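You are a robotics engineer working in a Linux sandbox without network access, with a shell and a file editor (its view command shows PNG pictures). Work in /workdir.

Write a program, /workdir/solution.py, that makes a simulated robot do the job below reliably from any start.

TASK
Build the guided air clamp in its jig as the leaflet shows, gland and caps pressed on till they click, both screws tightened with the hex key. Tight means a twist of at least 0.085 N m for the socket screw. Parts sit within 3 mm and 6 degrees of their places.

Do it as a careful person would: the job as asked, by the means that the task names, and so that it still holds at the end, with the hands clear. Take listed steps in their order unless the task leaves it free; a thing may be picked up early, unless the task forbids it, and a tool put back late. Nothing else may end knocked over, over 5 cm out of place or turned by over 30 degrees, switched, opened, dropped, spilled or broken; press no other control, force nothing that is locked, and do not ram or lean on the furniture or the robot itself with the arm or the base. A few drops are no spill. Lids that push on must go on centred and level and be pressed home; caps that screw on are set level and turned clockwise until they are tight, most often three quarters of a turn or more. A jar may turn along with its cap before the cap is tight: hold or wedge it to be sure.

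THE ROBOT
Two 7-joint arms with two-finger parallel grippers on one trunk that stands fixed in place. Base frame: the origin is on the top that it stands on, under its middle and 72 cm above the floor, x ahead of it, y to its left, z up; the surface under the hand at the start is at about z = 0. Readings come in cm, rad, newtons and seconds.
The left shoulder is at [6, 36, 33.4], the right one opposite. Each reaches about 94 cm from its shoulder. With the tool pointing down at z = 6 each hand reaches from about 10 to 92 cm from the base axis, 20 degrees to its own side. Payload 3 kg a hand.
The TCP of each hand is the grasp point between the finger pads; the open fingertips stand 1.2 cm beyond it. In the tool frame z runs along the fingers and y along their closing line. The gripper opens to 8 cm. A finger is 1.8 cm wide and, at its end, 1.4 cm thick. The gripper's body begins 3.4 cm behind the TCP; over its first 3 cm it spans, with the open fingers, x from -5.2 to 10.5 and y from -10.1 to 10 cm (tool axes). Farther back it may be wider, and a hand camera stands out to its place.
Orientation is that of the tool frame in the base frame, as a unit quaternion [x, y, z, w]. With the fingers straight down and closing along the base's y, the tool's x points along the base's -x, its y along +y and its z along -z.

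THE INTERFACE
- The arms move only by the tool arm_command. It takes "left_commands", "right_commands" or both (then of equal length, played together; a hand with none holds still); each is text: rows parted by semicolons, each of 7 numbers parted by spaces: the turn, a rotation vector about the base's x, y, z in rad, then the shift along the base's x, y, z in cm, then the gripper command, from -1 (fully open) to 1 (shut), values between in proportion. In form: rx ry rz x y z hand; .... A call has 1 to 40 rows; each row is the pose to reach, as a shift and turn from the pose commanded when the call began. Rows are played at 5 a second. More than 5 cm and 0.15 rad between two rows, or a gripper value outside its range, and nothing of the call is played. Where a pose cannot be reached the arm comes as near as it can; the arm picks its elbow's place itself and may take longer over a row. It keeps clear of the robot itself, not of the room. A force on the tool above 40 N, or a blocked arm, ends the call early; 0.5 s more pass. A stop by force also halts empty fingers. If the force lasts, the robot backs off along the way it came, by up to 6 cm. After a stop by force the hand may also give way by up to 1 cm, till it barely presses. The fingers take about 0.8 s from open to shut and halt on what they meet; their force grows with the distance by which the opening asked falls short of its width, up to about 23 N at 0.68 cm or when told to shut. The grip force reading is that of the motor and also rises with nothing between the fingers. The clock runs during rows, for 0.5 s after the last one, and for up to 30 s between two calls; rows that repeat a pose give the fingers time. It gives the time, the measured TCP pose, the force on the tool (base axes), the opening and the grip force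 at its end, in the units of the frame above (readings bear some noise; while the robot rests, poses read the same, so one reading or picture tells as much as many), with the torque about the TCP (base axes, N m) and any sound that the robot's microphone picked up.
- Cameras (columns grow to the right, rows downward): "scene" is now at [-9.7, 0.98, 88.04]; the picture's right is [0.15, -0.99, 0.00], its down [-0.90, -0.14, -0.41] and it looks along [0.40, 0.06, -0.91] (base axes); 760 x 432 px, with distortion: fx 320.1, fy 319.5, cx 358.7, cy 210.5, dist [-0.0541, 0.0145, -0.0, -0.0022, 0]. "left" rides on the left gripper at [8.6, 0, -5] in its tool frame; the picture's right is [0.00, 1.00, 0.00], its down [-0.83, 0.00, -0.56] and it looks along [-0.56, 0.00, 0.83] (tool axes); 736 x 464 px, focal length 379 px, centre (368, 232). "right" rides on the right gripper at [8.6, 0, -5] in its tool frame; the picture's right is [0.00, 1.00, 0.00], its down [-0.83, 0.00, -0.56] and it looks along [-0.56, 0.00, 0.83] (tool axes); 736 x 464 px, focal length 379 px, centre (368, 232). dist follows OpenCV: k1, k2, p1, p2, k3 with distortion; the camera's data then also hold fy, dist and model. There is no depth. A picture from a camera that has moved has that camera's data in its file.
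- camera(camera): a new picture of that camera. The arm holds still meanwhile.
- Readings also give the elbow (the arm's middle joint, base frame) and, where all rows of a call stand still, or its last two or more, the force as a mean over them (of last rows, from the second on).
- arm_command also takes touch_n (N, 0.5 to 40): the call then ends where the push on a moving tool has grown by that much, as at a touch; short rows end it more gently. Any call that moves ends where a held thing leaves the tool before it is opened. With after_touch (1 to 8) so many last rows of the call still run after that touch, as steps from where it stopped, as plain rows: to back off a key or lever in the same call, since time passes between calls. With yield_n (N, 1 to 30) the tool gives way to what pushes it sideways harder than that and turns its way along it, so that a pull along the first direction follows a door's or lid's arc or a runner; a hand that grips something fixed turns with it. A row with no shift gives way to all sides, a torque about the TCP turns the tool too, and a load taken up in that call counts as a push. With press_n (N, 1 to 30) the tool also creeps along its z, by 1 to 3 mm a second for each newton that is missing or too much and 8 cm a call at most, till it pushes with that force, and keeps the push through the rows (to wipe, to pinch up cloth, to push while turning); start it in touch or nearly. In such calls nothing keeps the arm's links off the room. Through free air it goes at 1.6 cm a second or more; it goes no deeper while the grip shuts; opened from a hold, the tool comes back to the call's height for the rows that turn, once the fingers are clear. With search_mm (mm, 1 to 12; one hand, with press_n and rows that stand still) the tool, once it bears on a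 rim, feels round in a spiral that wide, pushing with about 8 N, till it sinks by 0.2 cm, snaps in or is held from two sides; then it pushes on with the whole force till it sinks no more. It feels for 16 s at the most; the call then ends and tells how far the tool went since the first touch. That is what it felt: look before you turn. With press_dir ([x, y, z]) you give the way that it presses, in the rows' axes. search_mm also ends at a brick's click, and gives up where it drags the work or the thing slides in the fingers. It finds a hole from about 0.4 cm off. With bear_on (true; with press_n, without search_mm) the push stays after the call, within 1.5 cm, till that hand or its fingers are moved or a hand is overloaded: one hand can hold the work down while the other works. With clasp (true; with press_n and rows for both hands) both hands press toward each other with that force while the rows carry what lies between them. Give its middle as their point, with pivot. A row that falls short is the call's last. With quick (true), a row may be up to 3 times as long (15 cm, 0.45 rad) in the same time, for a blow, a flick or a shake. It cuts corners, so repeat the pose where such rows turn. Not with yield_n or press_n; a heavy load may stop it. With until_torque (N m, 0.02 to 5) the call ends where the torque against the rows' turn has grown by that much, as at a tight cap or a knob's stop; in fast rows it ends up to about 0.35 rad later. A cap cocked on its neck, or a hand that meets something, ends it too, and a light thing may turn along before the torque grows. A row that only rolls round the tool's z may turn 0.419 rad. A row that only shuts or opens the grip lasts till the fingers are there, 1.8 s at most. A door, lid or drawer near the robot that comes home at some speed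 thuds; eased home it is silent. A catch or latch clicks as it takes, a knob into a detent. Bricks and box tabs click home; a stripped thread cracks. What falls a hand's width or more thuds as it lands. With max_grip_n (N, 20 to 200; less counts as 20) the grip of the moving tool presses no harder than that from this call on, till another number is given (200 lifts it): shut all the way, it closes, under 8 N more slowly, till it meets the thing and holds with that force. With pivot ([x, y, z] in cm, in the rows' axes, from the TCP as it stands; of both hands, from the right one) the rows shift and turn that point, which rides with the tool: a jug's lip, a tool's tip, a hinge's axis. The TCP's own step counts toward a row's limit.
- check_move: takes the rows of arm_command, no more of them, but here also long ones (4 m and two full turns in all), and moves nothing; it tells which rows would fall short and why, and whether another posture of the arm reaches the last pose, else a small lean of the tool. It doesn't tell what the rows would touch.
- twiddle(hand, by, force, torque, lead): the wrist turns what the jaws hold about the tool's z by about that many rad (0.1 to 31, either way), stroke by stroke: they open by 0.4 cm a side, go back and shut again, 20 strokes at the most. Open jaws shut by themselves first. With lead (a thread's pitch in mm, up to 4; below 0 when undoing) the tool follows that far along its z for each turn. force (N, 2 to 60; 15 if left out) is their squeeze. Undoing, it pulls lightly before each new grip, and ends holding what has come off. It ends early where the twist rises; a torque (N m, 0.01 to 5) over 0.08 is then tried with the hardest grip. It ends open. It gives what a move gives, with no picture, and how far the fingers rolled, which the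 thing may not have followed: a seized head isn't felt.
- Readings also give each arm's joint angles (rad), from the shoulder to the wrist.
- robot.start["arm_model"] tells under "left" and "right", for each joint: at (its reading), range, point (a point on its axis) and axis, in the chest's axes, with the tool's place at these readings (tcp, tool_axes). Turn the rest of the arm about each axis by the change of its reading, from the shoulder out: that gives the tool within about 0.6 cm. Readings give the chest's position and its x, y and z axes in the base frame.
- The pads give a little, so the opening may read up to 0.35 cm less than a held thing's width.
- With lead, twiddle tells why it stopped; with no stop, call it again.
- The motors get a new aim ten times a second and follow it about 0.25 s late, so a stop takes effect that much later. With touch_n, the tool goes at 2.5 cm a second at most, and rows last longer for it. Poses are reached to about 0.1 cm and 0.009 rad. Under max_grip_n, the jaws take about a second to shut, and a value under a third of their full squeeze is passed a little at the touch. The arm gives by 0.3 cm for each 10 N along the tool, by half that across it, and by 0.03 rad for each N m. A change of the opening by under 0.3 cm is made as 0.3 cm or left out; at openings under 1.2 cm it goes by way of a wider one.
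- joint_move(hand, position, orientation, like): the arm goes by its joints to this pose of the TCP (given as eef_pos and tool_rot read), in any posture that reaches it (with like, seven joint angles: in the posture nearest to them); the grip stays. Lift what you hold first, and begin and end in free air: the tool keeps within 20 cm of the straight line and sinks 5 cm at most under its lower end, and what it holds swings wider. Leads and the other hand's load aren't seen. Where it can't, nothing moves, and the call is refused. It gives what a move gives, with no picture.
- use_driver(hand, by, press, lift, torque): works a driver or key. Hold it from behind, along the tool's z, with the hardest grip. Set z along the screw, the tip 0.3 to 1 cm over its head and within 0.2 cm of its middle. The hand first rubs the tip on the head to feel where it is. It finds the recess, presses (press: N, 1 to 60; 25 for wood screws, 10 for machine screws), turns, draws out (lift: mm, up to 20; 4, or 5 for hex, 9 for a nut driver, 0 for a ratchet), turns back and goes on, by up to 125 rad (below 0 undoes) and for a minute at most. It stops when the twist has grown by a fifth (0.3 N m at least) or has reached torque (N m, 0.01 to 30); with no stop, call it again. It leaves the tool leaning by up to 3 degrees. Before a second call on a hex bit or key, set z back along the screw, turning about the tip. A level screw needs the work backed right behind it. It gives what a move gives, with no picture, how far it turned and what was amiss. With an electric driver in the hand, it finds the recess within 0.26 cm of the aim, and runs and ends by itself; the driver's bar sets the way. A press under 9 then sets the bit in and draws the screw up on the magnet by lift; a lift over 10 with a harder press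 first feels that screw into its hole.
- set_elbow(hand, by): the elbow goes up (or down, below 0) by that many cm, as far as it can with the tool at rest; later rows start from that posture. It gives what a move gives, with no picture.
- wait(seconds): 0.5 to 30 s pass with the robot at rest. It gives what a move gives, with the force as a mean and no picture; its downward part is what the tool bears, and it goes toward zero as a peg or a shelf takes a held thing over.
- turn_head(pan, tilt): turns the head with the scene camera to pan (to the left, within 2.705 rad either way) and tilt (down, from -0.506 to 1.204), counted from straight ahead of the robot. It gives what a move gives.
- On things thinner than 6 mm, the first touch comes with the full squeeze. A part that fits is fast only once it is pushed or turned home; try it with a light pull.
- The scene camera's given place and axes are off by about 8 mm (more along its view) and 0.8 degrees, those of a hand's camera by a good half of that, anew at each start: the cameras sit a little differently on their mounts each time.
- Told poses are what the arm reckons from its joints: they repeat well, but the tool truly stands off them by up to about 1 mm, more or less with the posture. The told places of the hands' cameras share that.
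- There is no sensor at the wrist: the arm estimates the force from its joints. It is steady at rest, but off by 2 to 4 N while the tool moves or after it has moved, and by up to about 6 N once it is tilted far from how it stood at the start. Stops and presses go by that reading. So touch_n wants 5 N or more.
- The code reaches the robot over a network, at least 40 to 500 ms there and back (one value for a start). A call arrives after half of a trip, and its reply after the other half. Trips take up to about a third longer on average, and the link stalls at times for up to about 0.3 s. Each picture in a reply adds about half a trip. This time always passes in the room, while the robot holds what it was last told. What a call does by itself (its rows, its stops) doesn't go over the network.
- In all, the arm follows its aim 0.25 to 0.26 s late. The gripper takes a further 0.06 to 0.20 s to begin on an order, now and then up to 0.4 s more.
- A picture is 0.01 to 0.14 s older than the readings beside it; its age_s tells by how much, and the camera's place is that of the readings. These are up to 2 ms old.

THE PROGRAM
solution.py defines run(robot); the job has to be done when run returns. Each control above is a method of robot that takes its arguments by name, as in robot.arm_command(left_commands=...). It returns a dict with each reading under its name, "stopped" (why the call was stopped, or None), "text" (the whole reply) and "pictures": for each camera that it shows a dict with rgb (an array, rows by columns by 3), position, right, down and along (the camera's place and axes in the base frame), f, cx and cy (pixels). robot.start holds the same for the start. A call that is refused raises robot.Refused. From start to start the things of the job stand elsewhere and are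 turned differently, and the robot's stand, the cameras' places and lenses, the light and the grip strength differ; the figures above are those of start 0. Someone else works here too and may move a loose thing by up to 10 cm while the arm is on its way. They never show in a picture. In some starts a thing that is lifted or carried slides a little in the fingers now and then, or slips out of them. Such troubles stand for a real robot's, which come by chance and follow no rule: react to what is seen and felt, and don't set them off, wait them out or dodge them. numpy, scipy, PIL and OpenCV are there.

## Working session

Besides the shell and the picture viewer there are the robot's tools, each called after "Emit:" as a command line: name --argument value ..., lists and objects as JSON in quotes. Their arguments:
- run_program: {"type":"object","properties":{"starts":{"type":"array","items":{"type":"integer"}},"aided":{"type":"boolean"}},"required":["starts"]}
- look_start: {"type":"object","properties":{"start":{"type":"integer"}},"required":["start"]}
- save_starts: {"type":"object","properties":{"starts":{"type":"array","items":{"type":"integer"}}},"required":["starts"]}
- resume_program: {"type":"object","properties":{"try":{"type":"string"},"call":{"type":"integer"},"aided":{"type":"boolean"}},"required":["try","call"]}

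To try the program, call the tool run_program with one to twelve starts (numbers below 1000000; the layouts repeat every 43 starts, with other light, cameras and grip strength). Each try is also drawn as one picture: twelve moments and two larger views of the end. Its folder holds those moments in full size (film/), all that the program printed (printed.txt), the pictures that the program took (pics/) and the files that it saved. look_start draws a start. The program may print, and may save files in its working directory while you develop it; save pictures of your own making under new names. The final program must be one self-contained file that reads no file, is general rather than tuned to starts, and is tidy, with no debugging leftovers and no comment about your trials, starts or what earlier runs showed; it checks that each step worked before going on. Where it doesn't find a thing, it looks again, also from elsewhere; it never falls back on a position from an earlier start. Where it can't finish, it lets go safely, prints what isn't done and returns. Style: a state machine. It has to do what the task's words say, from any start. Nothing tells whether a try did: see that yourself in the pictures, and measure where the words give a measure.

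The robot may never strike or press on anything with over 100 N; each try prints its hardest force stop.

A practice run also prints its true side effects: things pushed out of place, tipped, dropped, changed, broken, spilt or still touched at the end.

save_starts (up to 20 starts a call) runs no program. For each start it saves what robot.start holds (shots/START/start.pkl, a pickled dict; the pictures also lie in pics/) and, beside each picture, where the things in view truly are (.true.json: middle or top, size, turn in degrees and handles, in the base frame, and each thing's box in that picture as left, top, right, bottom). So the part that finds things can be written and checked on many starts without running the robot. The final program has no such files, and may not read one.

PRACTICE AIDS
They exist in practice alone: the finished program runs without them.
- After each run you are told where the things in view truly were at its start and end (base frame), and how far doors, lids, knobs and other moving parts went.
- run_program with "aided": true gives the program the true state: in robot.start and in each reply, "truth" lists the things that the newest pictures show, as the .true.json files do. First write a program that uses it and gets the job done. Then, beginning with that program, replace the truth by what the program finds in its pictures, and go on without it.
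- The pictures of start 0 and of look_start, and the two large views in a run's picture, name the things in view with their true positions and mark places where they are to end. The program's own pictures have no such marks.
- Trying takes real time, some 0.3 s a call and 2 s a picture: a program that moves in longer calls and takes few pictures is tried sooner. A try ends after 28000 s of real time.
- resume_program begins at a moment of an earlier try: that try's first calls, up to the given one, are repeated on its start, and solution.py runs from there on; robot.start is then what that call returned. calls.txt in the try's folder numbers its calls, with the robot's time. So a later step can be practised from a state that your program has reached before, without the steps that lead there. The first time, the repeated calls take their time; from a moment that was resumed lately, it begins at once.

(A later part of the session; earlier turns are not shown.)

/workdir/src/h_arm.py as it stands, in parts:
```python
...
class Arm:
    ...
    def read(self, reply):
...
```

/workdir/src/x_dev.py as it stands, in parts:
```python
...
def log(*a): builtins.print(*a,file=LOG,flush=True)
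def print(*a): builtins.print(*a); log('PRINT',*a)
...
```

```bash
cd /workdir && awk '/choose call 294/{f=1} /choose call 333/{f=0} f' runs/064_start27/log.txt | cut -c1-190; awk '/choose call 91/{f=1} /check_seat/{if(f)exit} f' runs/064_start93/log.txt | cut -c1-190 | head -20; awk '/^insert/{f=1} f' runs/064_start27/calls.txt | head -0; sed -n 303,322p runs/064_start27/calls.txt | cut -c1-150
```

```text
choose call 294 t=726 key
   PLAN key right seat c6.5 tilt 40 from [ 36.05 -40.06   1.03] grip [ 0.   0.6 13.1] w 6.32
grasp call 297 t=731 
      sight v59 [0.09 0.08 0.01] [-0.1  0.   0.2] 0.98/133
      [3 ] z=1.67 err [ 0.01 -0.01  0.02] f [-1.7, 1.7, 0.4] w 6.36   
   FAKE swivel 0.13
insert call 305 t=760 
      measure_work v60 [0. 0. 0.] [0. 0. 0.] 0.00/0
      measure_work v60 [0. 0. 0.] [0. 0. 0.] 0.00/0
      [12 touch_=6.0] z=17.91 err [ 0.07 -0.05  1.14] f [-1.0, 2.8, 1.8] w 6.36 stopped in row 6 (right hand): the force on the tool changed  
      height 4.54
      [13 touch_=6.0] z=17.01 err [-0.07 -0.01  0.24] f [-1.9, 5.0, -1.0] w 6.36 stopped in row 13 (right hand): the force on the tool change  
      height 3.64
check_seat call 320 t=792 
      measure_work v61 [0. 0. 0.] [0. 0. 0.] 0.00/0
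      measure_work v61 [0. 0. 0.] [0. 0. 0.] 0.00/0
      seen_in_seat v61 [-0.01 -0.02  0.03] [] 0.25/77
      seen_in_seat v61 [-0.02 -0.02  0.04] [] 0.50/88
      SEAT key None v61
      measure_work v62 [ 0.05 -0.   -0.01] [-0.   0.   0.1] 0.89/120
      seen_in_seat v62 [ 0.  0. -0.] [] 0.08/66
      seen_in_seat v62 [-0.04 -0.01  0.04] [] 0.10/69
      SEAT key None v62
   SEEK key [ 43.93 -27.04   7.39] -> (array([ 46.33, -29.73,   7.56]), 'tilt', 169, 'TRUE [46.3, -29.9, 7.6] tilt 168 yaw 41.0') v66
choose call 91 t=207 key
   PLAN key right seat c6.2 tilt 30 from [ 26.06 -21.97   1.02] grip [-0.    0.99 13.11] w 6.32
grasp call 98 t=222 
      sight v32 [ 0.   -0.1   0.01] [ 0.1 -0.1  0.2] 0.87/114
      [3 ] z=2.03 err [-0.04  0.02  0.01] f [0.0, 0.5, 0.0] w 6.32   
   FAKE swivel 0.0
insert call 106 t=248 
      measure_work v33 [0. 0. 0.] [0. 0. 0.] 0.00/0
      measure_work v33 [0. 0. 0.] [0. 0. 0.] 0.00/0
      [13 touch_=6.0] z=17.98 err [ 0.04 -0.    1.08] f [-0.8, 0.3, 1.3] w 6.32 stopped in row 7 (right hand): the force on the tool changed  
      height 4.47
      [13 touch_=6.0] z=17.98 err [-0.01 -0.05  1.08] f [-2.0, -1.1, 1.1] w 6.32 stopped in row 6 (right hand): the force on the tool changed  
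      height 4.49
      [13 touch_=6.0] z=17.99 err [-0.02 -0.01  1.09] f [-1.2, -1.2, 0.0] w 6.32 stopped in row 7 (right hand): the force on the tool changed  
      height 4.49
      [13 touch_=6.0] z=18.00 err [ 0.03 -0.04  1.1 ] f [-2.5, -0.8, 0.4] w 6.32 stopped in row 7 (right hand): the force on the tool changed  
      height 4.50
      [13 touch_=6.0] z=17.99 err [0.02 0.04 1.09] f [-1.2, -1.5, 0.4] w 6.32 stopped in row 6 (right hand): the force on the tool changed  
      height 4.49
      [13 touch_=6.0] z=17.98 err [ 0.03 -0.01  1.08] f [-1.0, -2.5, -0.4] w 6.32 stopped in row 7 (right hand): the force on the tool changed  
303 753.4 s arm_command
304 759.6 s joint_move
305 759.9 s check_move
306 762.3 s arm_command
307 762.6 s camera
308 765.6 s arm_command
309 767.4 s arm_command
310 769.7 s arm_command
311 771.0 s arm_command
312 772.7 s arm_command
313 774.1 s arm_command
314 776.0 s arm_command
315 777.2 s arm_command
316 778.4 s arm_command
317 781.8 s arm_command
318 788.8 s arm_command
319 790.4 s arm_command
320 791.8 s arm_command
321 792.1 s camera
322 794.9 s arm_command
```

View /workdir/runs/064_start31/film.png

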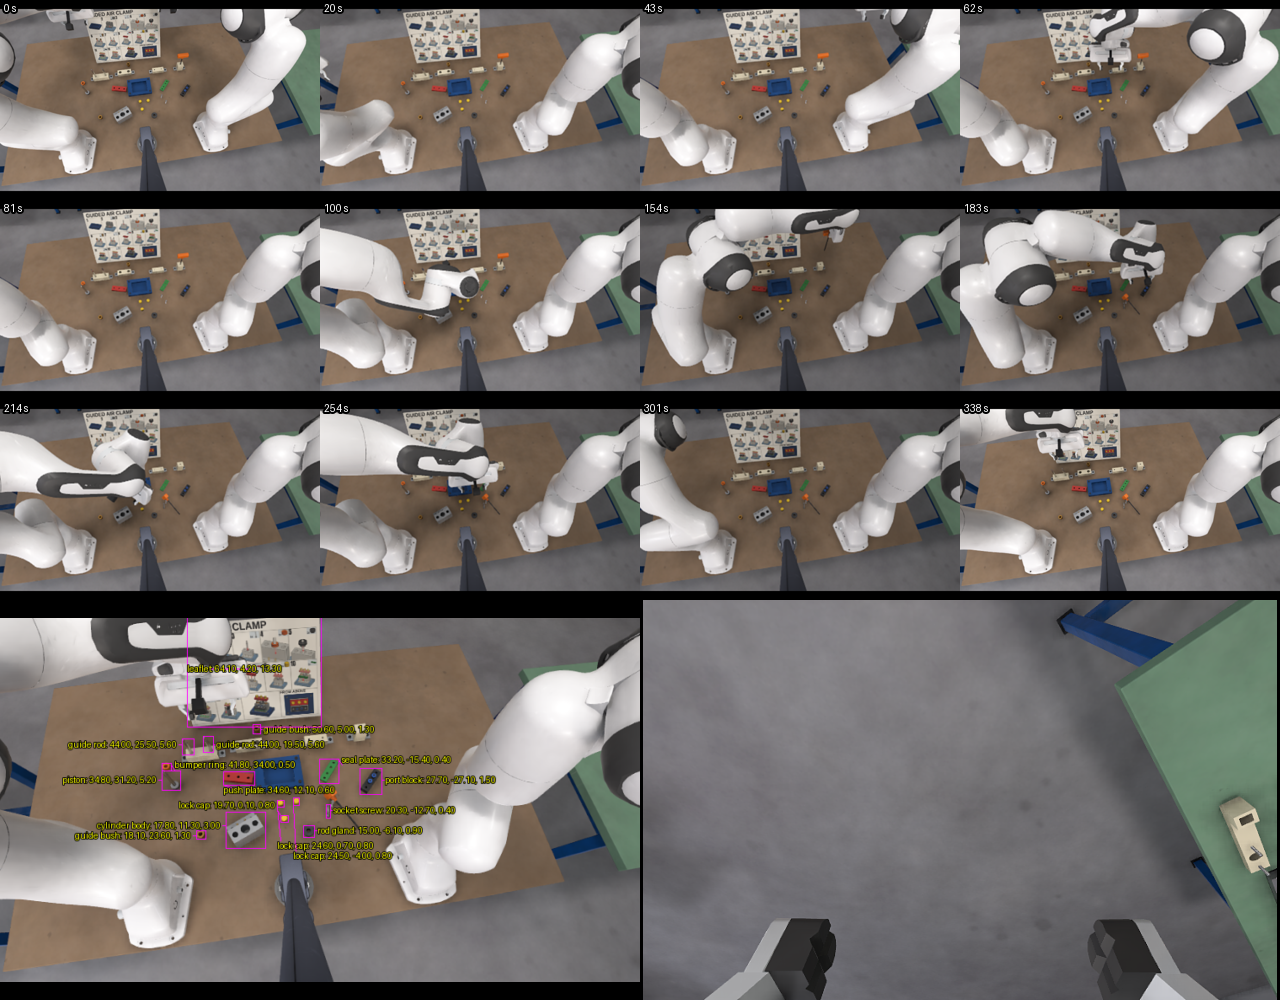

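```bash
cd /workdir && python - <<'E'
import re
for s in (27,28,93):
    L=open(f'runs/064_start{s}/log.txt').read(); C=open(f'runs/064_start{s}/calls.txt').read().split('\n')
    for m in re.finditer(r'FAKE swivel (\S+)\ninsert call (\d+)(.*?)check_seat call (\d+)',L,re.S):
        n=len(re.findall('height',m[3])); print(s,m[1],'dabs',n,'wipe calls',int(m[4])-int(m[2])-2-(n-1)*3-4-2)
E
grep -n "SEEK" runs/064_start31/log.txt; python vw.py 064_start31 24,25,26 "(0,0,736,464)" 0.66
```

```text
27 0.13 dabs 9 wipe calls 10
27 0.13 dabs 2 wipe calls 4
27 0.13 dabs 2 wipe calls 4
27 0.13 dabs 2 wipe calls 5
28 0.13 dabs 1 wipe calls 10
28 -0.13 dabs 3 wipe calls 10
28 0.13 dabs 3 wipe calls 10
93 0.0 dabs 12 wipe calls 5
93 -0.13 dabs 3 wipe calls 5
18:   SEEK key [34.85  7.9   7.04] -> None v65
```

View /workdir/v/a.png

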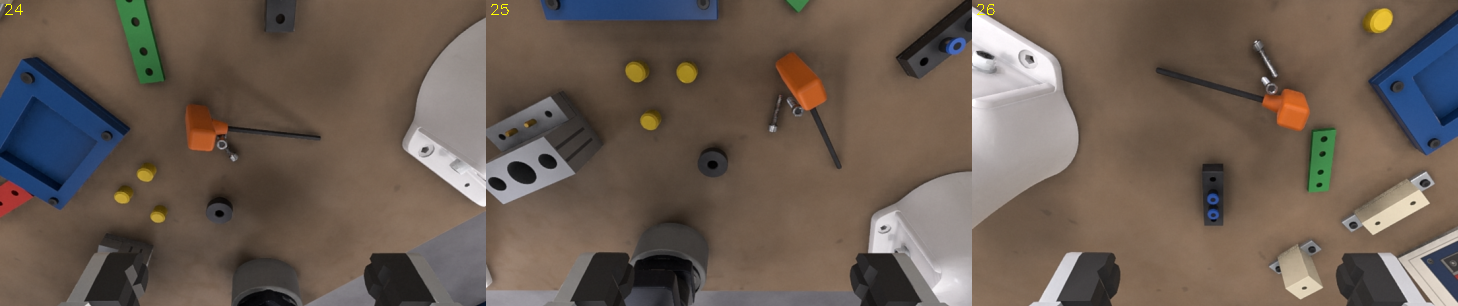

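```bash
cd /workdir && wc -l src/*.py && cat src/k_job.py
```

```text
    77 src/a_geom.py
   122 src/b_shape.py
   125 src/c_view.py
    63 src/d_parts.py
    64 src/e_kin.py
   102 src/f_room.py
   318 src/g_plan.py
   119 src/h_arm.py
   223 src/i_find.py
   293 src/j_room.py
   630 src/k_job.py
   106 src/x_dev.py
   145 src/x_exp.py
    40 src/x_test_arm.py
  2427 total


# ----------------------------------------------------------------- the job

class Step:
    """A part, the place in the body's frame where it is let go, the length of its way in, how far short of that
    place it may stop, and how far it falls from there."""

    def __init__(self, kind, seat, lead, slack=0.32, falls=0.0):
        self.kind, self.seat, self.lead, self.slack, self.falls = kind, upright(*seat), lead, slack, falls
        self.clicks = kind in ("gland", "cap")
        self.name = "put the key back" if kind == "key" else "fit the " + kind
        self.tries = 0


class Tightening:
    """A screw to tighten, at its place in the body's frame."""

    def __init__(self, x):
        self.kind, self.name, self.tries = "key", "tighten a screw", 0
        self.head = upright(x, -2, 5.85)


def leaflet_steps():
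    return ([Step("body", (0, 0, 0), 1.2), Step("piston", (0, 1.3, 0.8), 5.2),
             Step("ring", (0, 1.3, 5.8), 5.4, falls=3.7), Step("gland", (0, 1.3, 5.1), 6.2, 0.6)]
            + [Step("bush", (x, 1.3, 4.4), 1.6) for x in (3, -3)]
            + [Step("rod", (x, 1.3, 0.8), 6.1) for x in (3, -3)]
            + [Step("plate", (0, 1.3, 9), 2.2)]
            + [Step("cap", (x, 1.3, 10.2), 1.0, 0.6) for x in (0, 3, -3)]
            + [Step("seal", (0, -2, 2.1), 0.9), Step("block", (0, -2, 2.8), 0.4)]
            + [Step("screw", (x, -2, 3.3), 1.3, 0.6, falls=1.25) for x in (3, -3)]
            + [Tightening(x) for x in (3, -3)] + [Step("key", (0, 0, SOCKET), 4.6, 1.0)])


BODY_IN_JIG = upright(0, -0.3, 0.8)
TIGHT_TIP = 5.25  # the key's tip is below this height on the body once a screw is down
TIGHT_TWIST = 0.25  # N m; well over what is asked, as the reading is noisy
STROKE = 5 * np.pi / 3
DABS = sorted(((0.1 * i, 0.17 * j) for i in range(-6, 7) for j in range(-2, 3) if (i + j) % 2 == 0),
              key=lambda dab: np.hypot(dab[0], 1.8 * dab[1]))
MAX_TRIES = 10


class Job:
    """The state machine: each state does its piece of work and returns the next state.

    survey -> choose -> plan_move -> approach -> grasp -> lift -> carry, and from there
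        insert -> (click ->) release -> check_seat -> choose    to fit a part,
        aim_key -> stroke -> next_with_key                      to tighten a screw,
        set_down -> choose                                      to take a new grip or to make room.
    A slip leads to note_drop and any other trouble to back_off; both go on by search or put_back.
    The machine ends in finish or, when a step has been tried too often, in give_up."""

    def __init__(self, robot):
        self.robot, self.room = robot, Room(robot)
        self.steps = leaflet_steps()
        self.lost = []  # kinds to look for, each with its last known place
        self.plan = None
        self.misses = 0
        self.home = False  # whether the part in hand has been felt to go all the way in

    @property
    def step(self):
        return self.steps[0]

    @property
    def arm(self):
        return self.room.active

    @property
    def wanted(self):
        return [thing for thing in self.room.all(self.step.kind) if not thing.fitted]

    @property
    def base(self):
        """The thing that the step's part goes into, and the frame of its seat."""
        if self.step.kind == "key" and isinstance(self.step, Step):
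            holder = self.room.all("key holder")[0]
            return holder, holder.pose
        jig = self.room.all("jig")[0]
        return jig if self.step.kind == "body" else self.room.all("body")[0], jig.pose @ BODY_IN_JIG

    @property
    def key_crosswise(self):
        return self.arm.held.kind == "key" and self.arm.in_hand[2, 2] > -0.85

    def run(self, state):
        while state:
            try:
                state = state()
            except Dropped:
                state = self.note_drop
            except (Trouble, self.robot.Refused, ValueError, IndexError) as trouble:
                print("Trouble: %s." % trouble)
                self.step.tries += 1
                if state == self.give_up:
                    return
                state = self.back_off if self.step.tries < MAX_TRIES else self.give_up

    # Taking stock

    def survey(self):
        room = self.room
        room.things[3:], self.lost = [], []
        for arm in room.arms:
            arm.move(raised(arm.pose, max(0, 38 - arm.pose[2, 3])))
        for height in (42, 50):
            views = room.overview(height)
            room.table = table_outline(views)
            leaflet = room.add("leaflet", find_leaflet(views, room.things, room.table)[1])
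            matches = room.finder("jig", views).search()
            if matches and matches[0][0] > 0.5:
                break
            room.things.remove(leaflet)
        else:
            return self.give_up
        pose = matches[0][1]
        facing = wrap(yaw_of(pose) + np.pi / 2, np.pi) - np.pi / 2  # the jig's front is toward the robot
        jig = room.add("jig", upright(*pose[:2, 3], 0, facing))
        for arm in room.arms[::-1]:
            close = room.views_of_jig(arm, jig)
            arm.mount, pose, share = calibrate(close, jig.pose)
            jig.pose = pose if share > 0.6 else jig.pose
            views += close
            for view in views:
                if view.side == arm.side:
                    view.pose = view.told @ arm.mount
        leaflet.pose = room.finder("leaflet", views[:8], leaflet).climb(leaflet.pose, 0.5, (0, 1, 5))[1]
        for kind in room.take_stock(views):
            if not room.seek(kind, jig.middle, views, 12):
                self.lost.append((kind, jig.middle))
        for rack in room.all("rod rack"):
            for x in (-3, 3):
                room.add("rod", rack.pose @ upright(x, 0, SOCKET))
        return self.choose

    def lose(self, things):
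        for thing in things:
            self.room.things.remove(thing)
            self.lost.append((thing.kind, thing.middle))
        return self.search

    def search(self):
        """Looks for what has been moved or has fallen."""
        self.lost = [(kind, near) for kind, near in self.lost if not self.room.seek(kind, near)]
        return self.choose

    def note_drop(self):
        arm, plan = self.arm, self.plan
        thing, arm.held = arm.held, None
        print("The %s slipped out of the fingers." % thing.kind)
        thing.pose = upright(*arm.load[:2, 3])
        if plan.seated and isinstance(self.step, Step) and apart(arm.load[:3, 3], plan.place.part[:3, 3]) < 2:
            self.let_go(-self.base[1][:3, 1])
            return self.check_seat
        self.lose([thing])
        return self.back_off

    def back_off(self):
        """Takes the hand up out of the way."""
        arm = self.arm
        if not arm.held and arm.width < 1:
            arm.grip(min(8, arm.opening + 0.8))
        height = HOVER - arm.load[2, 3] if arm.held else 22 - arm.pose[2, 3]
        if height > 1:
            arm.rise(height)
        return self.put_back if arm.held else self.search if self.plan else self.survey

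    # Fetching a part

    def choose(self):
        if not self.steps:
            return self.finish
        self.step.tries += 1
        if not self.wanted or self.step.tries > MAX_TRIES:
            return self.give_up
        if isinstance(self.step, Tightening) and not self.wanted[0].standing:
            self.steps.insert(0, leaflet_steps()[-1])
        return self.plan_move

    def plan_move(self):
        step = self.step
        seat = self.base[1] @ (raised(step.head, 0.6) if isinstance(step, Tightening) else step.seat)
        planner = Planner(self.room)
        early = step.kind in ("body", "piston", "gland", "plate") and step.tries < 4
        plan = early and planner.clearing(Thing("clamp", self.base[1])) or planner.toward(self.wanted, seat)
        if not plan:
            return self.doubt
        self.plan = plan
        return self.approach

    def doubt(self):
        """No way leads to the part as it is thought to lie: it may be elsewhere, or lie otherwise."""
        thing = self.wanted[0]
        self.step.tries += 3
        if self.room.seek(thing.kind, thing.middle, looks=12):
            self.room.things.remove(thing)
            return self.choose
        return self.lose([thing])

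    def approach(self):
        """Goes over the part; a cramped place for it is first tried with the empty hand."""
        room, arm, thing = self.room, self.plan.arm, self.plan.thing
        arm.width = self.plan.grip.opening
        for stance in [self.plan.place] * bool(self.plan.place.cramped) + [self.plan.pick]:
            if not room.travel(arm, stance.hover, stance.above) or not arm.reaches(stance.tool):
                arm.shunned.append(stance.tool)
                return self.plan_move
        near = [other for other in room.things if other.kind in SITES and not other.fitted
                and np.linalg.norm(other.middle - thing.middle) < 18]
        moved = room.gone(arm.look(), near)
        return self.lose(moved) if moved else self.grasp if arm.width else self.drag

    def drag(self):
        """Draws a part that the fingers cannot get round into the open."""
        arm, plan = self.arm, self.plan
        way = (plan.place.tool - plan.pick.tool)[:3, 3]
        if arm.move(raised(plan.pick.tool, 1), touch_n=8):
            arm.feel(raised(plan.pick.tool, -0.6), 5)
            arm.play([shifted(arm.pose, way * k / 20 - UP * 0.2) for k in range(21)], touch_n=20)
        self.lose([plan.thing])
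        return self.back_off

    def sight(self, thing):
        """Fits the thing in a new picture; tells whether it is there."""
        view = self.room.screen(self.arm.look(), thing)
        pose, share = fit_edges([view], thing.kind, thing.pose)
        if share < 0.7:
            far = fit_edges([view], thing.kind, thing.pose, (24, 16, 12, 8, 6, 4, 3, 2, 1.5), 0.6)
            pose, share = far if far[1] > max(0.5, share + 0.1) else (pose, share)
        if share > 0.27:
            thing.pose = pose
        return share > 0.27

    def grasp(self):
        arm, grip, thing = self.arm, self.plan.grip, self.plan.thing
        thing.pose = self.plan.pick.part
        tips = carried(self.plan.pick.tool[None], grip.fingers)[0, :, 2].min()
        top = apply(thing.pose, np.vstack(thing.shape.corners))[:, 2].max()
        if not arm.move(raised(self.plan.pick.tool, max(2.0, top - tips + 1)), touch_n=14) or not self.sight(thing):
            self.lose([thing])
            return self.back_off
        if grip.width > 7:
            self.straddle(thing, grip)
        else:
            tool = thing.pose @ grip.tool
            arm.move(raised(tool, 0.8), touch_n=8) and arm.feel(tool, 8, 0.2)
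            if np.linalg.norm(arm.pose[:3, 3] - tool[:3, 3]) > 0.3:
                arm.shunned.append(tool)
                self.lose([thing])
                return self.back_off
        arm.grip(0)
        if not grip.width - 0.4 < arm.opening < (grip.opening - 0.1 if grip.spare else grip.width + 0.2):
            self.lose([thing])
            return self.back_off
        arm.held, arm.in_hand = thing, inverse(arm.pose) @ thing.pose
        arm.in_hand[1, 3] = inverse(grip.tool)[1, 3]
        self.misses, self.home = 0, False
        return self.lift

    def straddle(self, thing, grip):
        """Gets the open fingers round a part as long as they are wide: one tip goes down first and nudges it along,
        then the other is pushed past its far end."""
        arm = self.arm

        def leaning(slide, height, angle=0.035):
            tip = np.array([4 * side, 0, 0.08])
            rotation = turn([0, angle * side, 0])
            return thing.pose @ frame(tip - rotation @ tip + (slide * side, 0, height), rotation) @ grip.tool

        for side in (1, -1) * 2:
            arm.move(leaning(0.25, 0.9))
            arm.play([leaning(0.25, 0.65)] + [leaning(0.25 - 0.1 * k, 0.42) for k in (0, 0, 1, 2, 3)]
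                     + [leaning(-0.05 - 0.03 * k, 0.42 - 0.05 * k) for k in range(1, 9)], touch_n=25)
            for force in (0, 16, 32):
                if force:
                    arm.feel(raised(arm.pose, -2), force, 0.1)
                if arm.pose[2, 3] < leaning(0, 0.17)[2, 3]:
                    arm.move(leaning(-0.29, 0, 0))
                    thing.pose = thing.pose @ frame((-0.29 * side, 0, 0))
                    return
            arm.move(leaning(0, 2.5, 0))
            if not self.sight(thing):
                break
        self.lose([thing])
        raise Trouble("the fingers do not go round the %s" % thing.kind)

    def lift(self):
        arm = self.arm
        if not arm.rise(self.plan.pick.hover[2, 3] - arm.pose[2, 3]):
            raise Trouble("the %s does not come free" % arm.held.kind)
        return self.carry

    def carry(self):
        arm, place = self.arm, self.plan.place
        if not self.room.travel(arm, place.hover, place.above) or not arm.reaches(place.tool):
            arm.shunned.append(place.tool)
            raise Trouble("the %s arm does not get there with the %s" % (arm.side, arm.held.kind))
        if not self.plan.seated:
            return self.set_down
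        return self.aim_key if isinstance(self.step, Tightening) else self.insert

    # Putting a part down

    def put_back(self):
        """Takes the held part back to where it came from."""
        self.plan = Plan(self.arm.held, self.plan.pick, self.plan.pick, False)
        return self.carry

    def lower(self, part, lead, beyond=0.35):
        """Feels the held part down to a pose by a way in of that length; returns how high above it the part stays."""
        arm, deep = self.arm, lead > 1.8
        goal = arm.holding_at(part)
        if arm.move(raised(goal, lead + 0.3)) and (not deep or arm.feel(raised(goal, lead - 1.2))):
            arm.feel(raised(goal, -beyond), 6 + 2 * deep, 0.1 + 0.1 * deep)
        return arm.load[2, 3] - part[2, 3]

    def work_in(self, part, lead, slack):
        """Lowers the held part into a hole, feeling round for it where it catches; tells whether it went in."""
        arm = self.arm
        if arm.held.kind in ("screw", "rod", "key"):
            return self.dab_in(part, lead) and arm.load[2, 3] - part[2, 3] < slack
        self.lower(part, lead)
        for _ in range(2):
            if arm.load[2, 3] - part[2, 3] > slack:
                arm.press(10, search_mm=3)
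        return arm.load[2, 3] - part[2, 3] < slack

    def dab_in(self, part, lead):
        """A slim part swivels in the fingers if its tip is dragged, so its hole is sought by dabbing."""
        arm = self.arm
        across, top = unit(arm.pose[:3, 1] * (1, 1, 0)), lead
        for ahead, side in DABS[:13 + 10 * self.misses]:
            aim = shifted(part, ahead * np.cross(UP, across) + side * across)
            height = self.lower(aim, top, 0)
            if height < lead - 0.35:
                arm.feel(arm.holding_at(aim), 10)
                return True
            top = max(lead, min(height, lead + 0.6))
            arm.rise(top + 0.3 - height)
        return False

    def set_down(self):
        arm, thing, part = self.arm, self.arm.held, self.plan.place.part
        depth = floor_at(part[:3, 3], self.room.others(thing)) - part[2, 3]
        arm.move(arm.holding_at(raised(part, max(0.8, depth) + 1.7)))
        self.inspect(arm.look())
        if depth > 1.5:
            self.work_in(part, depth, 0.6)
        else:
            self.lower(part, 0.8)
        thing.pose = shifted(arm.load, UP * (part[2, 3] - arm.load[2, 3]))
        self.let_go(-arm.pose[:3, 2] * (1, 1, 0), topple=thing.on_edge)
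        there = self.sight(thing)
        arm.rise(self.plan.place.hover[2, 3] - arm.pose[2, 3])
        return self.choose if there else self.lose([thing])

    def let_go(self, away, topple=False):
        """Opens and goes up, slantwise to lay a part over; fingers that open no wider than the part slide off it."""
        arm = self.arm
        arm.held = None
        arm.grip(self.plan.grip.opening)
        if self.plan.grip.width > 7:
            arm.feel(shifted(arm.pose, unit(away) * 2.6), 15, 0.15)
            arm.move(shifted(arm.pose, unit(away) * 1.4 + UP * 2))
        elif topple:
            arm.feel(shifted(arm.pose, arm.pose[:3, 1] * 4 + UP * 3), 10, 0.2)
        else:
            arm.rise(3)

    # Fitting a part

    def inspect(self, view):
        """Measures how the part sits in the fingers, where it may have slid or turned."""
        def changed(change):
            return frame(change[:3], turn(change[3:])) @ start

        def scene(change):
            return [(view, arm.held.shape, view.tool @ changed(change), view.pose)]

        arm = self.arm
        if self.key_crosswise:
            return  # only its handle shows
        arm.held.pose = arm.load
        self.room.screen(view, arm.held)
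        down = view.tool[2, :3] * (-1, 0, -1)
        fits, expected = [], 0
        swivel = 0.008 if arm.held.kind == "rod" else 0.05  # the streaks on chrome feign a lean
        for slide, pitch in ((0, 0), (0.3, 0), (0, 0.1), (0, -0.1), (0.65, 0), (0.3, 0.2), (0.3, -0.2)):
            start = frame(down * slide, turn([0, pitch, 0])) @ arm.in_hand
            values, share, count = align(scene, [0.15, 0.03, 0.15, 0.005, swivel, 0.005], (8, 6, 4, 3, 2, 1.5, 1.5))
            expected = expected or max(count, 30)
            fits.append((share * min(1, count / expected) - 0.13 * bool(fits), changed(values)))
            if share > 0.8:
                break
        share, pose = max(fits, key=lambda fit: fit[0])
        if share > 0.4:
            arm.in_hand = pose

    def measure_work(self, view):
        """The small move that takes the work from where it is thought to be to where the view shows it."""
        arm, (base, _) = self.arm, self.base
        fitted = [thing for thing in self.room.others(base) if thing.fitted and base.kind == "body"]
        shape, middle, fits = base.shape, UP * base.shape.height, []
        for thing in fitted:
            shape = shape.joined(thing.shape, apply(inverse(base.pose), thing.pose[:3, 3]))
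        if arm.held:
            arm.held.pose = arm.load
        self.room.screen(view, base, *fitted)
        for reaches in ((6, 4, 3, 2, 1.5, 1.5), (16, 12, 8, 6, 4, 3, 2, 1.5)):
            fits.append(align(lambda change: [(view, shape, nudge(base.pose, change, middle), view.pose)],
                              [0.15, 0.15, 0.08, 0.003, 0.003, 0.015], reaches))
            if fits[-1][1] > 0.65:
                break
        values, share, count = max(fits, key=lambda fit: fit[1])
        return nudge(base.pose, values * (share > 0.4 and count > 60), middle) @ inverse(base.pose)

    def insert(self):
        arm, step, part = self.arm, self.step, self.plan.place.part
        beside_tower = step.kind in ("seal", "block")
        over = shifted(part, UP * 2.5 - 4 * self.base[1][:3, 1]) if beside_tower else raised(part, step.lead + 1.1)
        if not arm.move(arm.holding_at(over)):
            raise Trouble("something is in the way of the %s" % step.kind)
        view = arm.look()
        self.inspect(view)
        part = self.measure_work(view) @ part
        if step.kind in ROUNDS:
            part = spun(part, yaw_of(inverse(part) @ arm.load))
        if beside_tower:
            arm.move(arm.holding_at(raised(part, 2.5)))
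        if self.key_crosswise:
            self.straighten_key(part)
        arm.sounds.clear()
        if self.work_in(part, step.lead, step.slack):
            return self.click if step.clicks else self.release
        self.misses += 1
        arm.rise(part[2, 3] + step.lead + 2.5 - arm.load[2, 3])
        if self.misses >= 3:
            raise Trouble("the %s does not go in" % step.kind)
        return self.insert

    def straighten_key(self, part):
        """A key held by its handle's ends swivels unseen; the holder's two sides push its tip back in line."""
        def beside(offset, height):
            return arm.holding_at(shifted(part, holder.pose[:3, 1] * side * offset + UP * height))

        arm, (holder, _) = self.arm, self.base
        for side, wall in ((1, 1.3), (-1, 1.86)):
            offsets = np.array([4.8, 3.8, 2.8])
            joints = arm.chain.solve([beside(offset, 3.8) for offset in offsets], arm.joints, 12)[0]
            for start in offsets[self.room.gaps(arm, joints) > 0.2][:1]:
                for offset, height in ((start, 5.6), (start, 3.8), (wall, 3.8), (wall + 0.8, 3.8), (wall + 0.8, 5.6)):
                    arm.move(beside(offset, height), touch_n=12)

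    def click(self):
        for force in (28, 30):
            self.arm.press(force)
            if "snap" in "".join(self.arm.sounds):
                return self.release
        return self.press_with_fingertips

    def press_with_fingertips(self):
        """Lets the part go and presses on its top: on a cap's middle, or on both sides of the piston rod."""
        arm, step, thing = self.arm, self.step, self.arm.held
        part = arm.load
        self.let_go(UP)
        arm.grip(1.3 if step.kind == "gland" else 0)
        tips = carried(arm.pose[None], self.plan.grip.fingers)[0]
        tips = tips[tips[:, 2] < tips[:, 2].min() + 0.1, :3].mean(0)
        arm.move(shifted(arm.pose, apply(part, UP * thing.shape.height) + UP * 0.5 - tips))
        arm.press(30, 15)
        arm.rise(3)
        self.home = "snap" in "".join(arm.sounds)
        return self.check_seat

    def release(self):
        self.home = True
        self.let_go(-self.base[1][:3, 1])
        return self.check_seat

    def seen_in_seat(self, view, thing):
        """How high over its seat the view shows the part; None if it does not show it there."""
        if view is None:
            return None
        seat = self.measure_work(view) @ thing.pose
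        if thing.kind == "ring":
            # It lies in the bore's shade, where only its redness tells it from the metal round it.
            inner, outer = (view.redness(apply(seat, circle(0, 0, diameter, 3.9)[0])) for diameter in (2.0, 3.3))
            return 0.0 if inner > outer + 0.17 else None
        self.room.screen(view, thing)
        fits = []
        for height in (0, 0.5):
            start = raised(seat, height)
            values, share, count = align(lambda change: [(view, thing.shape, shifted(start, change), view.pose)],
                                         [0.08, 0.08, 0.15], (6, 4, 3, 2, 1.5))
            fits.append((share * (count > 25) - 0.2 * height, height + values[2]))
        share, height = max(fits)
        return height if share > 0.5 else None

    def check_seat(self):
        """Looks whether the part is in its seat, if need be a second time from above."""
        room, arm, step, thing = self.room, self.arm, self.step, self.plan.thing
        thing.pose = raised(self.plan.place.part, -step.falls)
        height = None if step.kind == "ring" else self.seen_in_seat(arm.look(), thing)
        arm.rise(self.plan.place.hover[2, 3] - arm.pose[2, 3])
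        if height is None:
            aside = -self.base[1][:2, 1] * 6 * (step.kind != "ring")
            height = self.seen_in_seat(room.look_at(thing.middle, aside, 29), thing)
        if height is None:
            if not self.home:
                return self.lose([thing])
            room.things.remove(thing)
            if room.seek(thing.kind, thing.middle, looks=3):
                return self.choose
            room.things.append(thing)
        elif not self.home and (height > 0.3 or step.clicks):
            thing.pose = raised(thing.pose, height)
            return self.choose
        thing.fitted = step.kind != "key"
        self.steps.pop(0)
        return self.choose

    # Tightening

    def aim_key(self):
        """Measures key and work from in front of the tower, then brings the key's tip over the screw's head."""
        arm, (_, body) = self.arm, self.base
        arm.move(arm.holding_at(upright(*apply(body @ self.step.head, (0, -7, 1.6)), yaw_of(arm.load))))
        facing = yaw_of(body) - np.pi / 2 - yaw_of(arm.pose)
        middle = arm.free_turn - STROKE / 2
        self.roll(middle + np.clip(wrap(facing - middle), -STROKE / 2, STROKE / 2))
        view = arm.look()
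        self.inspect(view)
        # The camera hardly sees a lean of the key toward it, so after each miss the tip is sought elsewhere.
        arm.in_hand[0, 3] += (0, 0.2, -0.2, 0.4, -0.4)[self.misses % 5]
        body = self.measure_work(view) @ body
        self.floor, self.head, self.depths = body[2, 3], (body @ self.step.head)[:3, 3], []
        for height in (1.6, 0.6):
            arm.move(arm.holding_at(upright(*(self.head + UP * height), yaw_of(arm.load))))
        return self.stroke

    def roll(self, angle, pace=0.4, **options):
        """Turns the key about the upright line through its tip."""
        arm = self.arm
        for step in (pace, 0.145):
            shares = np.linspace(0, 1, int(np.ceil(abs(angle) / step)) + 1)[1:]
            poses = [nudge(arm.pose, np.r_[0, 0, 0, UP * angle * share], arm.in_hand[:3, 3]) for share in shares]
            try:
                return arm.play(poses + poses[-1:] * (not options), **options) if poses else True
            except self.robot.Refused:
                continue
        raise Trouble("the wrist does not turn")

    def draw_out(self):
        """Eases the key within the socket's play and lifts it out; returns what the twist reads without a load."""
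        arm = self.arm
        for ease in (0.14, -0.07, 0.14, -0.21):
            self.roll(ease, 0.07)
            eased = arm.twist
            if arm.feel(raised(arm.pose, self.head[2] + 0.55 - arm.load[2, 3]), 8, 0.25) \
                    or arm.load[2, 3] > self.head[2] + 0.3:
                return (eased + arm.twist) / 2
        raise Trouble("the key sticks in the screw")

    def wind_up(self):
        """Turns on in small steps till the twist has clearly risen; returns the twist."""
        twists = [self.arm.twist]
        while len(twists) < 9 and twists[-1] - min(twists) < TIGHT_TWIST + 0.1:
            self.roll(-0.03)
            twists.append(self.arm.twist)
        return twists[-1]

    def stroke(self):
        """Turns the wrist back, sets the key into the socket and turns it as far as the wrist or the screw goes."""
        arm = self.arm
        self.roll(arm.free_turn)
        yaw = yaw_of(arm.load)
        arm.move(arm.holding_at(upright(*self.head[:2], arm.load[2, 3], yaw)))
        arm.feel(arm.holding_at(upright(*self.head[:2], self.head[2] - 1.4, yaw)), 5, 0.2)
        free = self.roll(-STROKE, 0.22, press_n=6, until_torque=0.4)
        self.depths.append(arm.load[2, 3] - self.floor)
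        loaded = self.wind_up() if not free and self.depths[-1] < TIGHT_TIP else -np.inf
        if loaded - self.draw_out() > TIGHT_TWIST:
            screw = min(self.room.all("screw"), key=lambda thing: np.linalg.norm(thing.middle - self.head))
            screw.pose = raised(screw.pose, -0.65)
            self.steps.pop(0)
            return self.next_with_key
        if len(self.depths) > 3 and min(self.depths[-3:]) > min(self.depths[:-3]) - 0.04 \
                or len(self.depths) > 1 and min(self.depths) > 5.7:
            self.misses += 1
            if self.misses > 5:
                raise Trouble("the key does not drive the screw")
            arm.rise(1.5)
            return self.aim_key
        return self.stroke

    def next_with_key(self):
        arm, pick = self.arm, self.plan.pick
        self.misses = 0
        if isinstance(self.step, Tightening):
            arm.rise(1.5)
            return self.aim_key
        arm.rise(HOVER - arm.load[2, 3])
        part = frame((self.base[1] @ self.step.seat)[:3, 3], pick.part[:3, :3])
        self.plan = Plan(arm.held, pick, Stance(arm, pick.grip, part, pick.above, pick.cost, pick.cramped), True)
        return self.carry

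    # Ending

    def finish(self):
        print("The clamp is built, both screws are tight and the key is back in its holder.")

    def give_up(self):
        """Sets down what the hand holds, where it came from if the arm gets there, and lifts the hand."""
        arm = self.arm
        print("Not done: %s." % ", ".join(step.name for step in self.steps))
        if arm.held:
            pick = self.plan.pick
            arm.rise(max(0, HOVER - arm.load[2, 3]))
            self.room.travel(arm, pick.hover, pick.above)
            arm.feel(raised(arm.pose, -arm.load[2, 3] - 1), 6, 0.6)
            arm.held = None
            arm.grip(min(8, arm.opening + 1))
        arm.rise(max(0, 26 - arm.pose[2, 3]))


def run(robot):
    job = Job(robot)
    job.run(job.survey)
```

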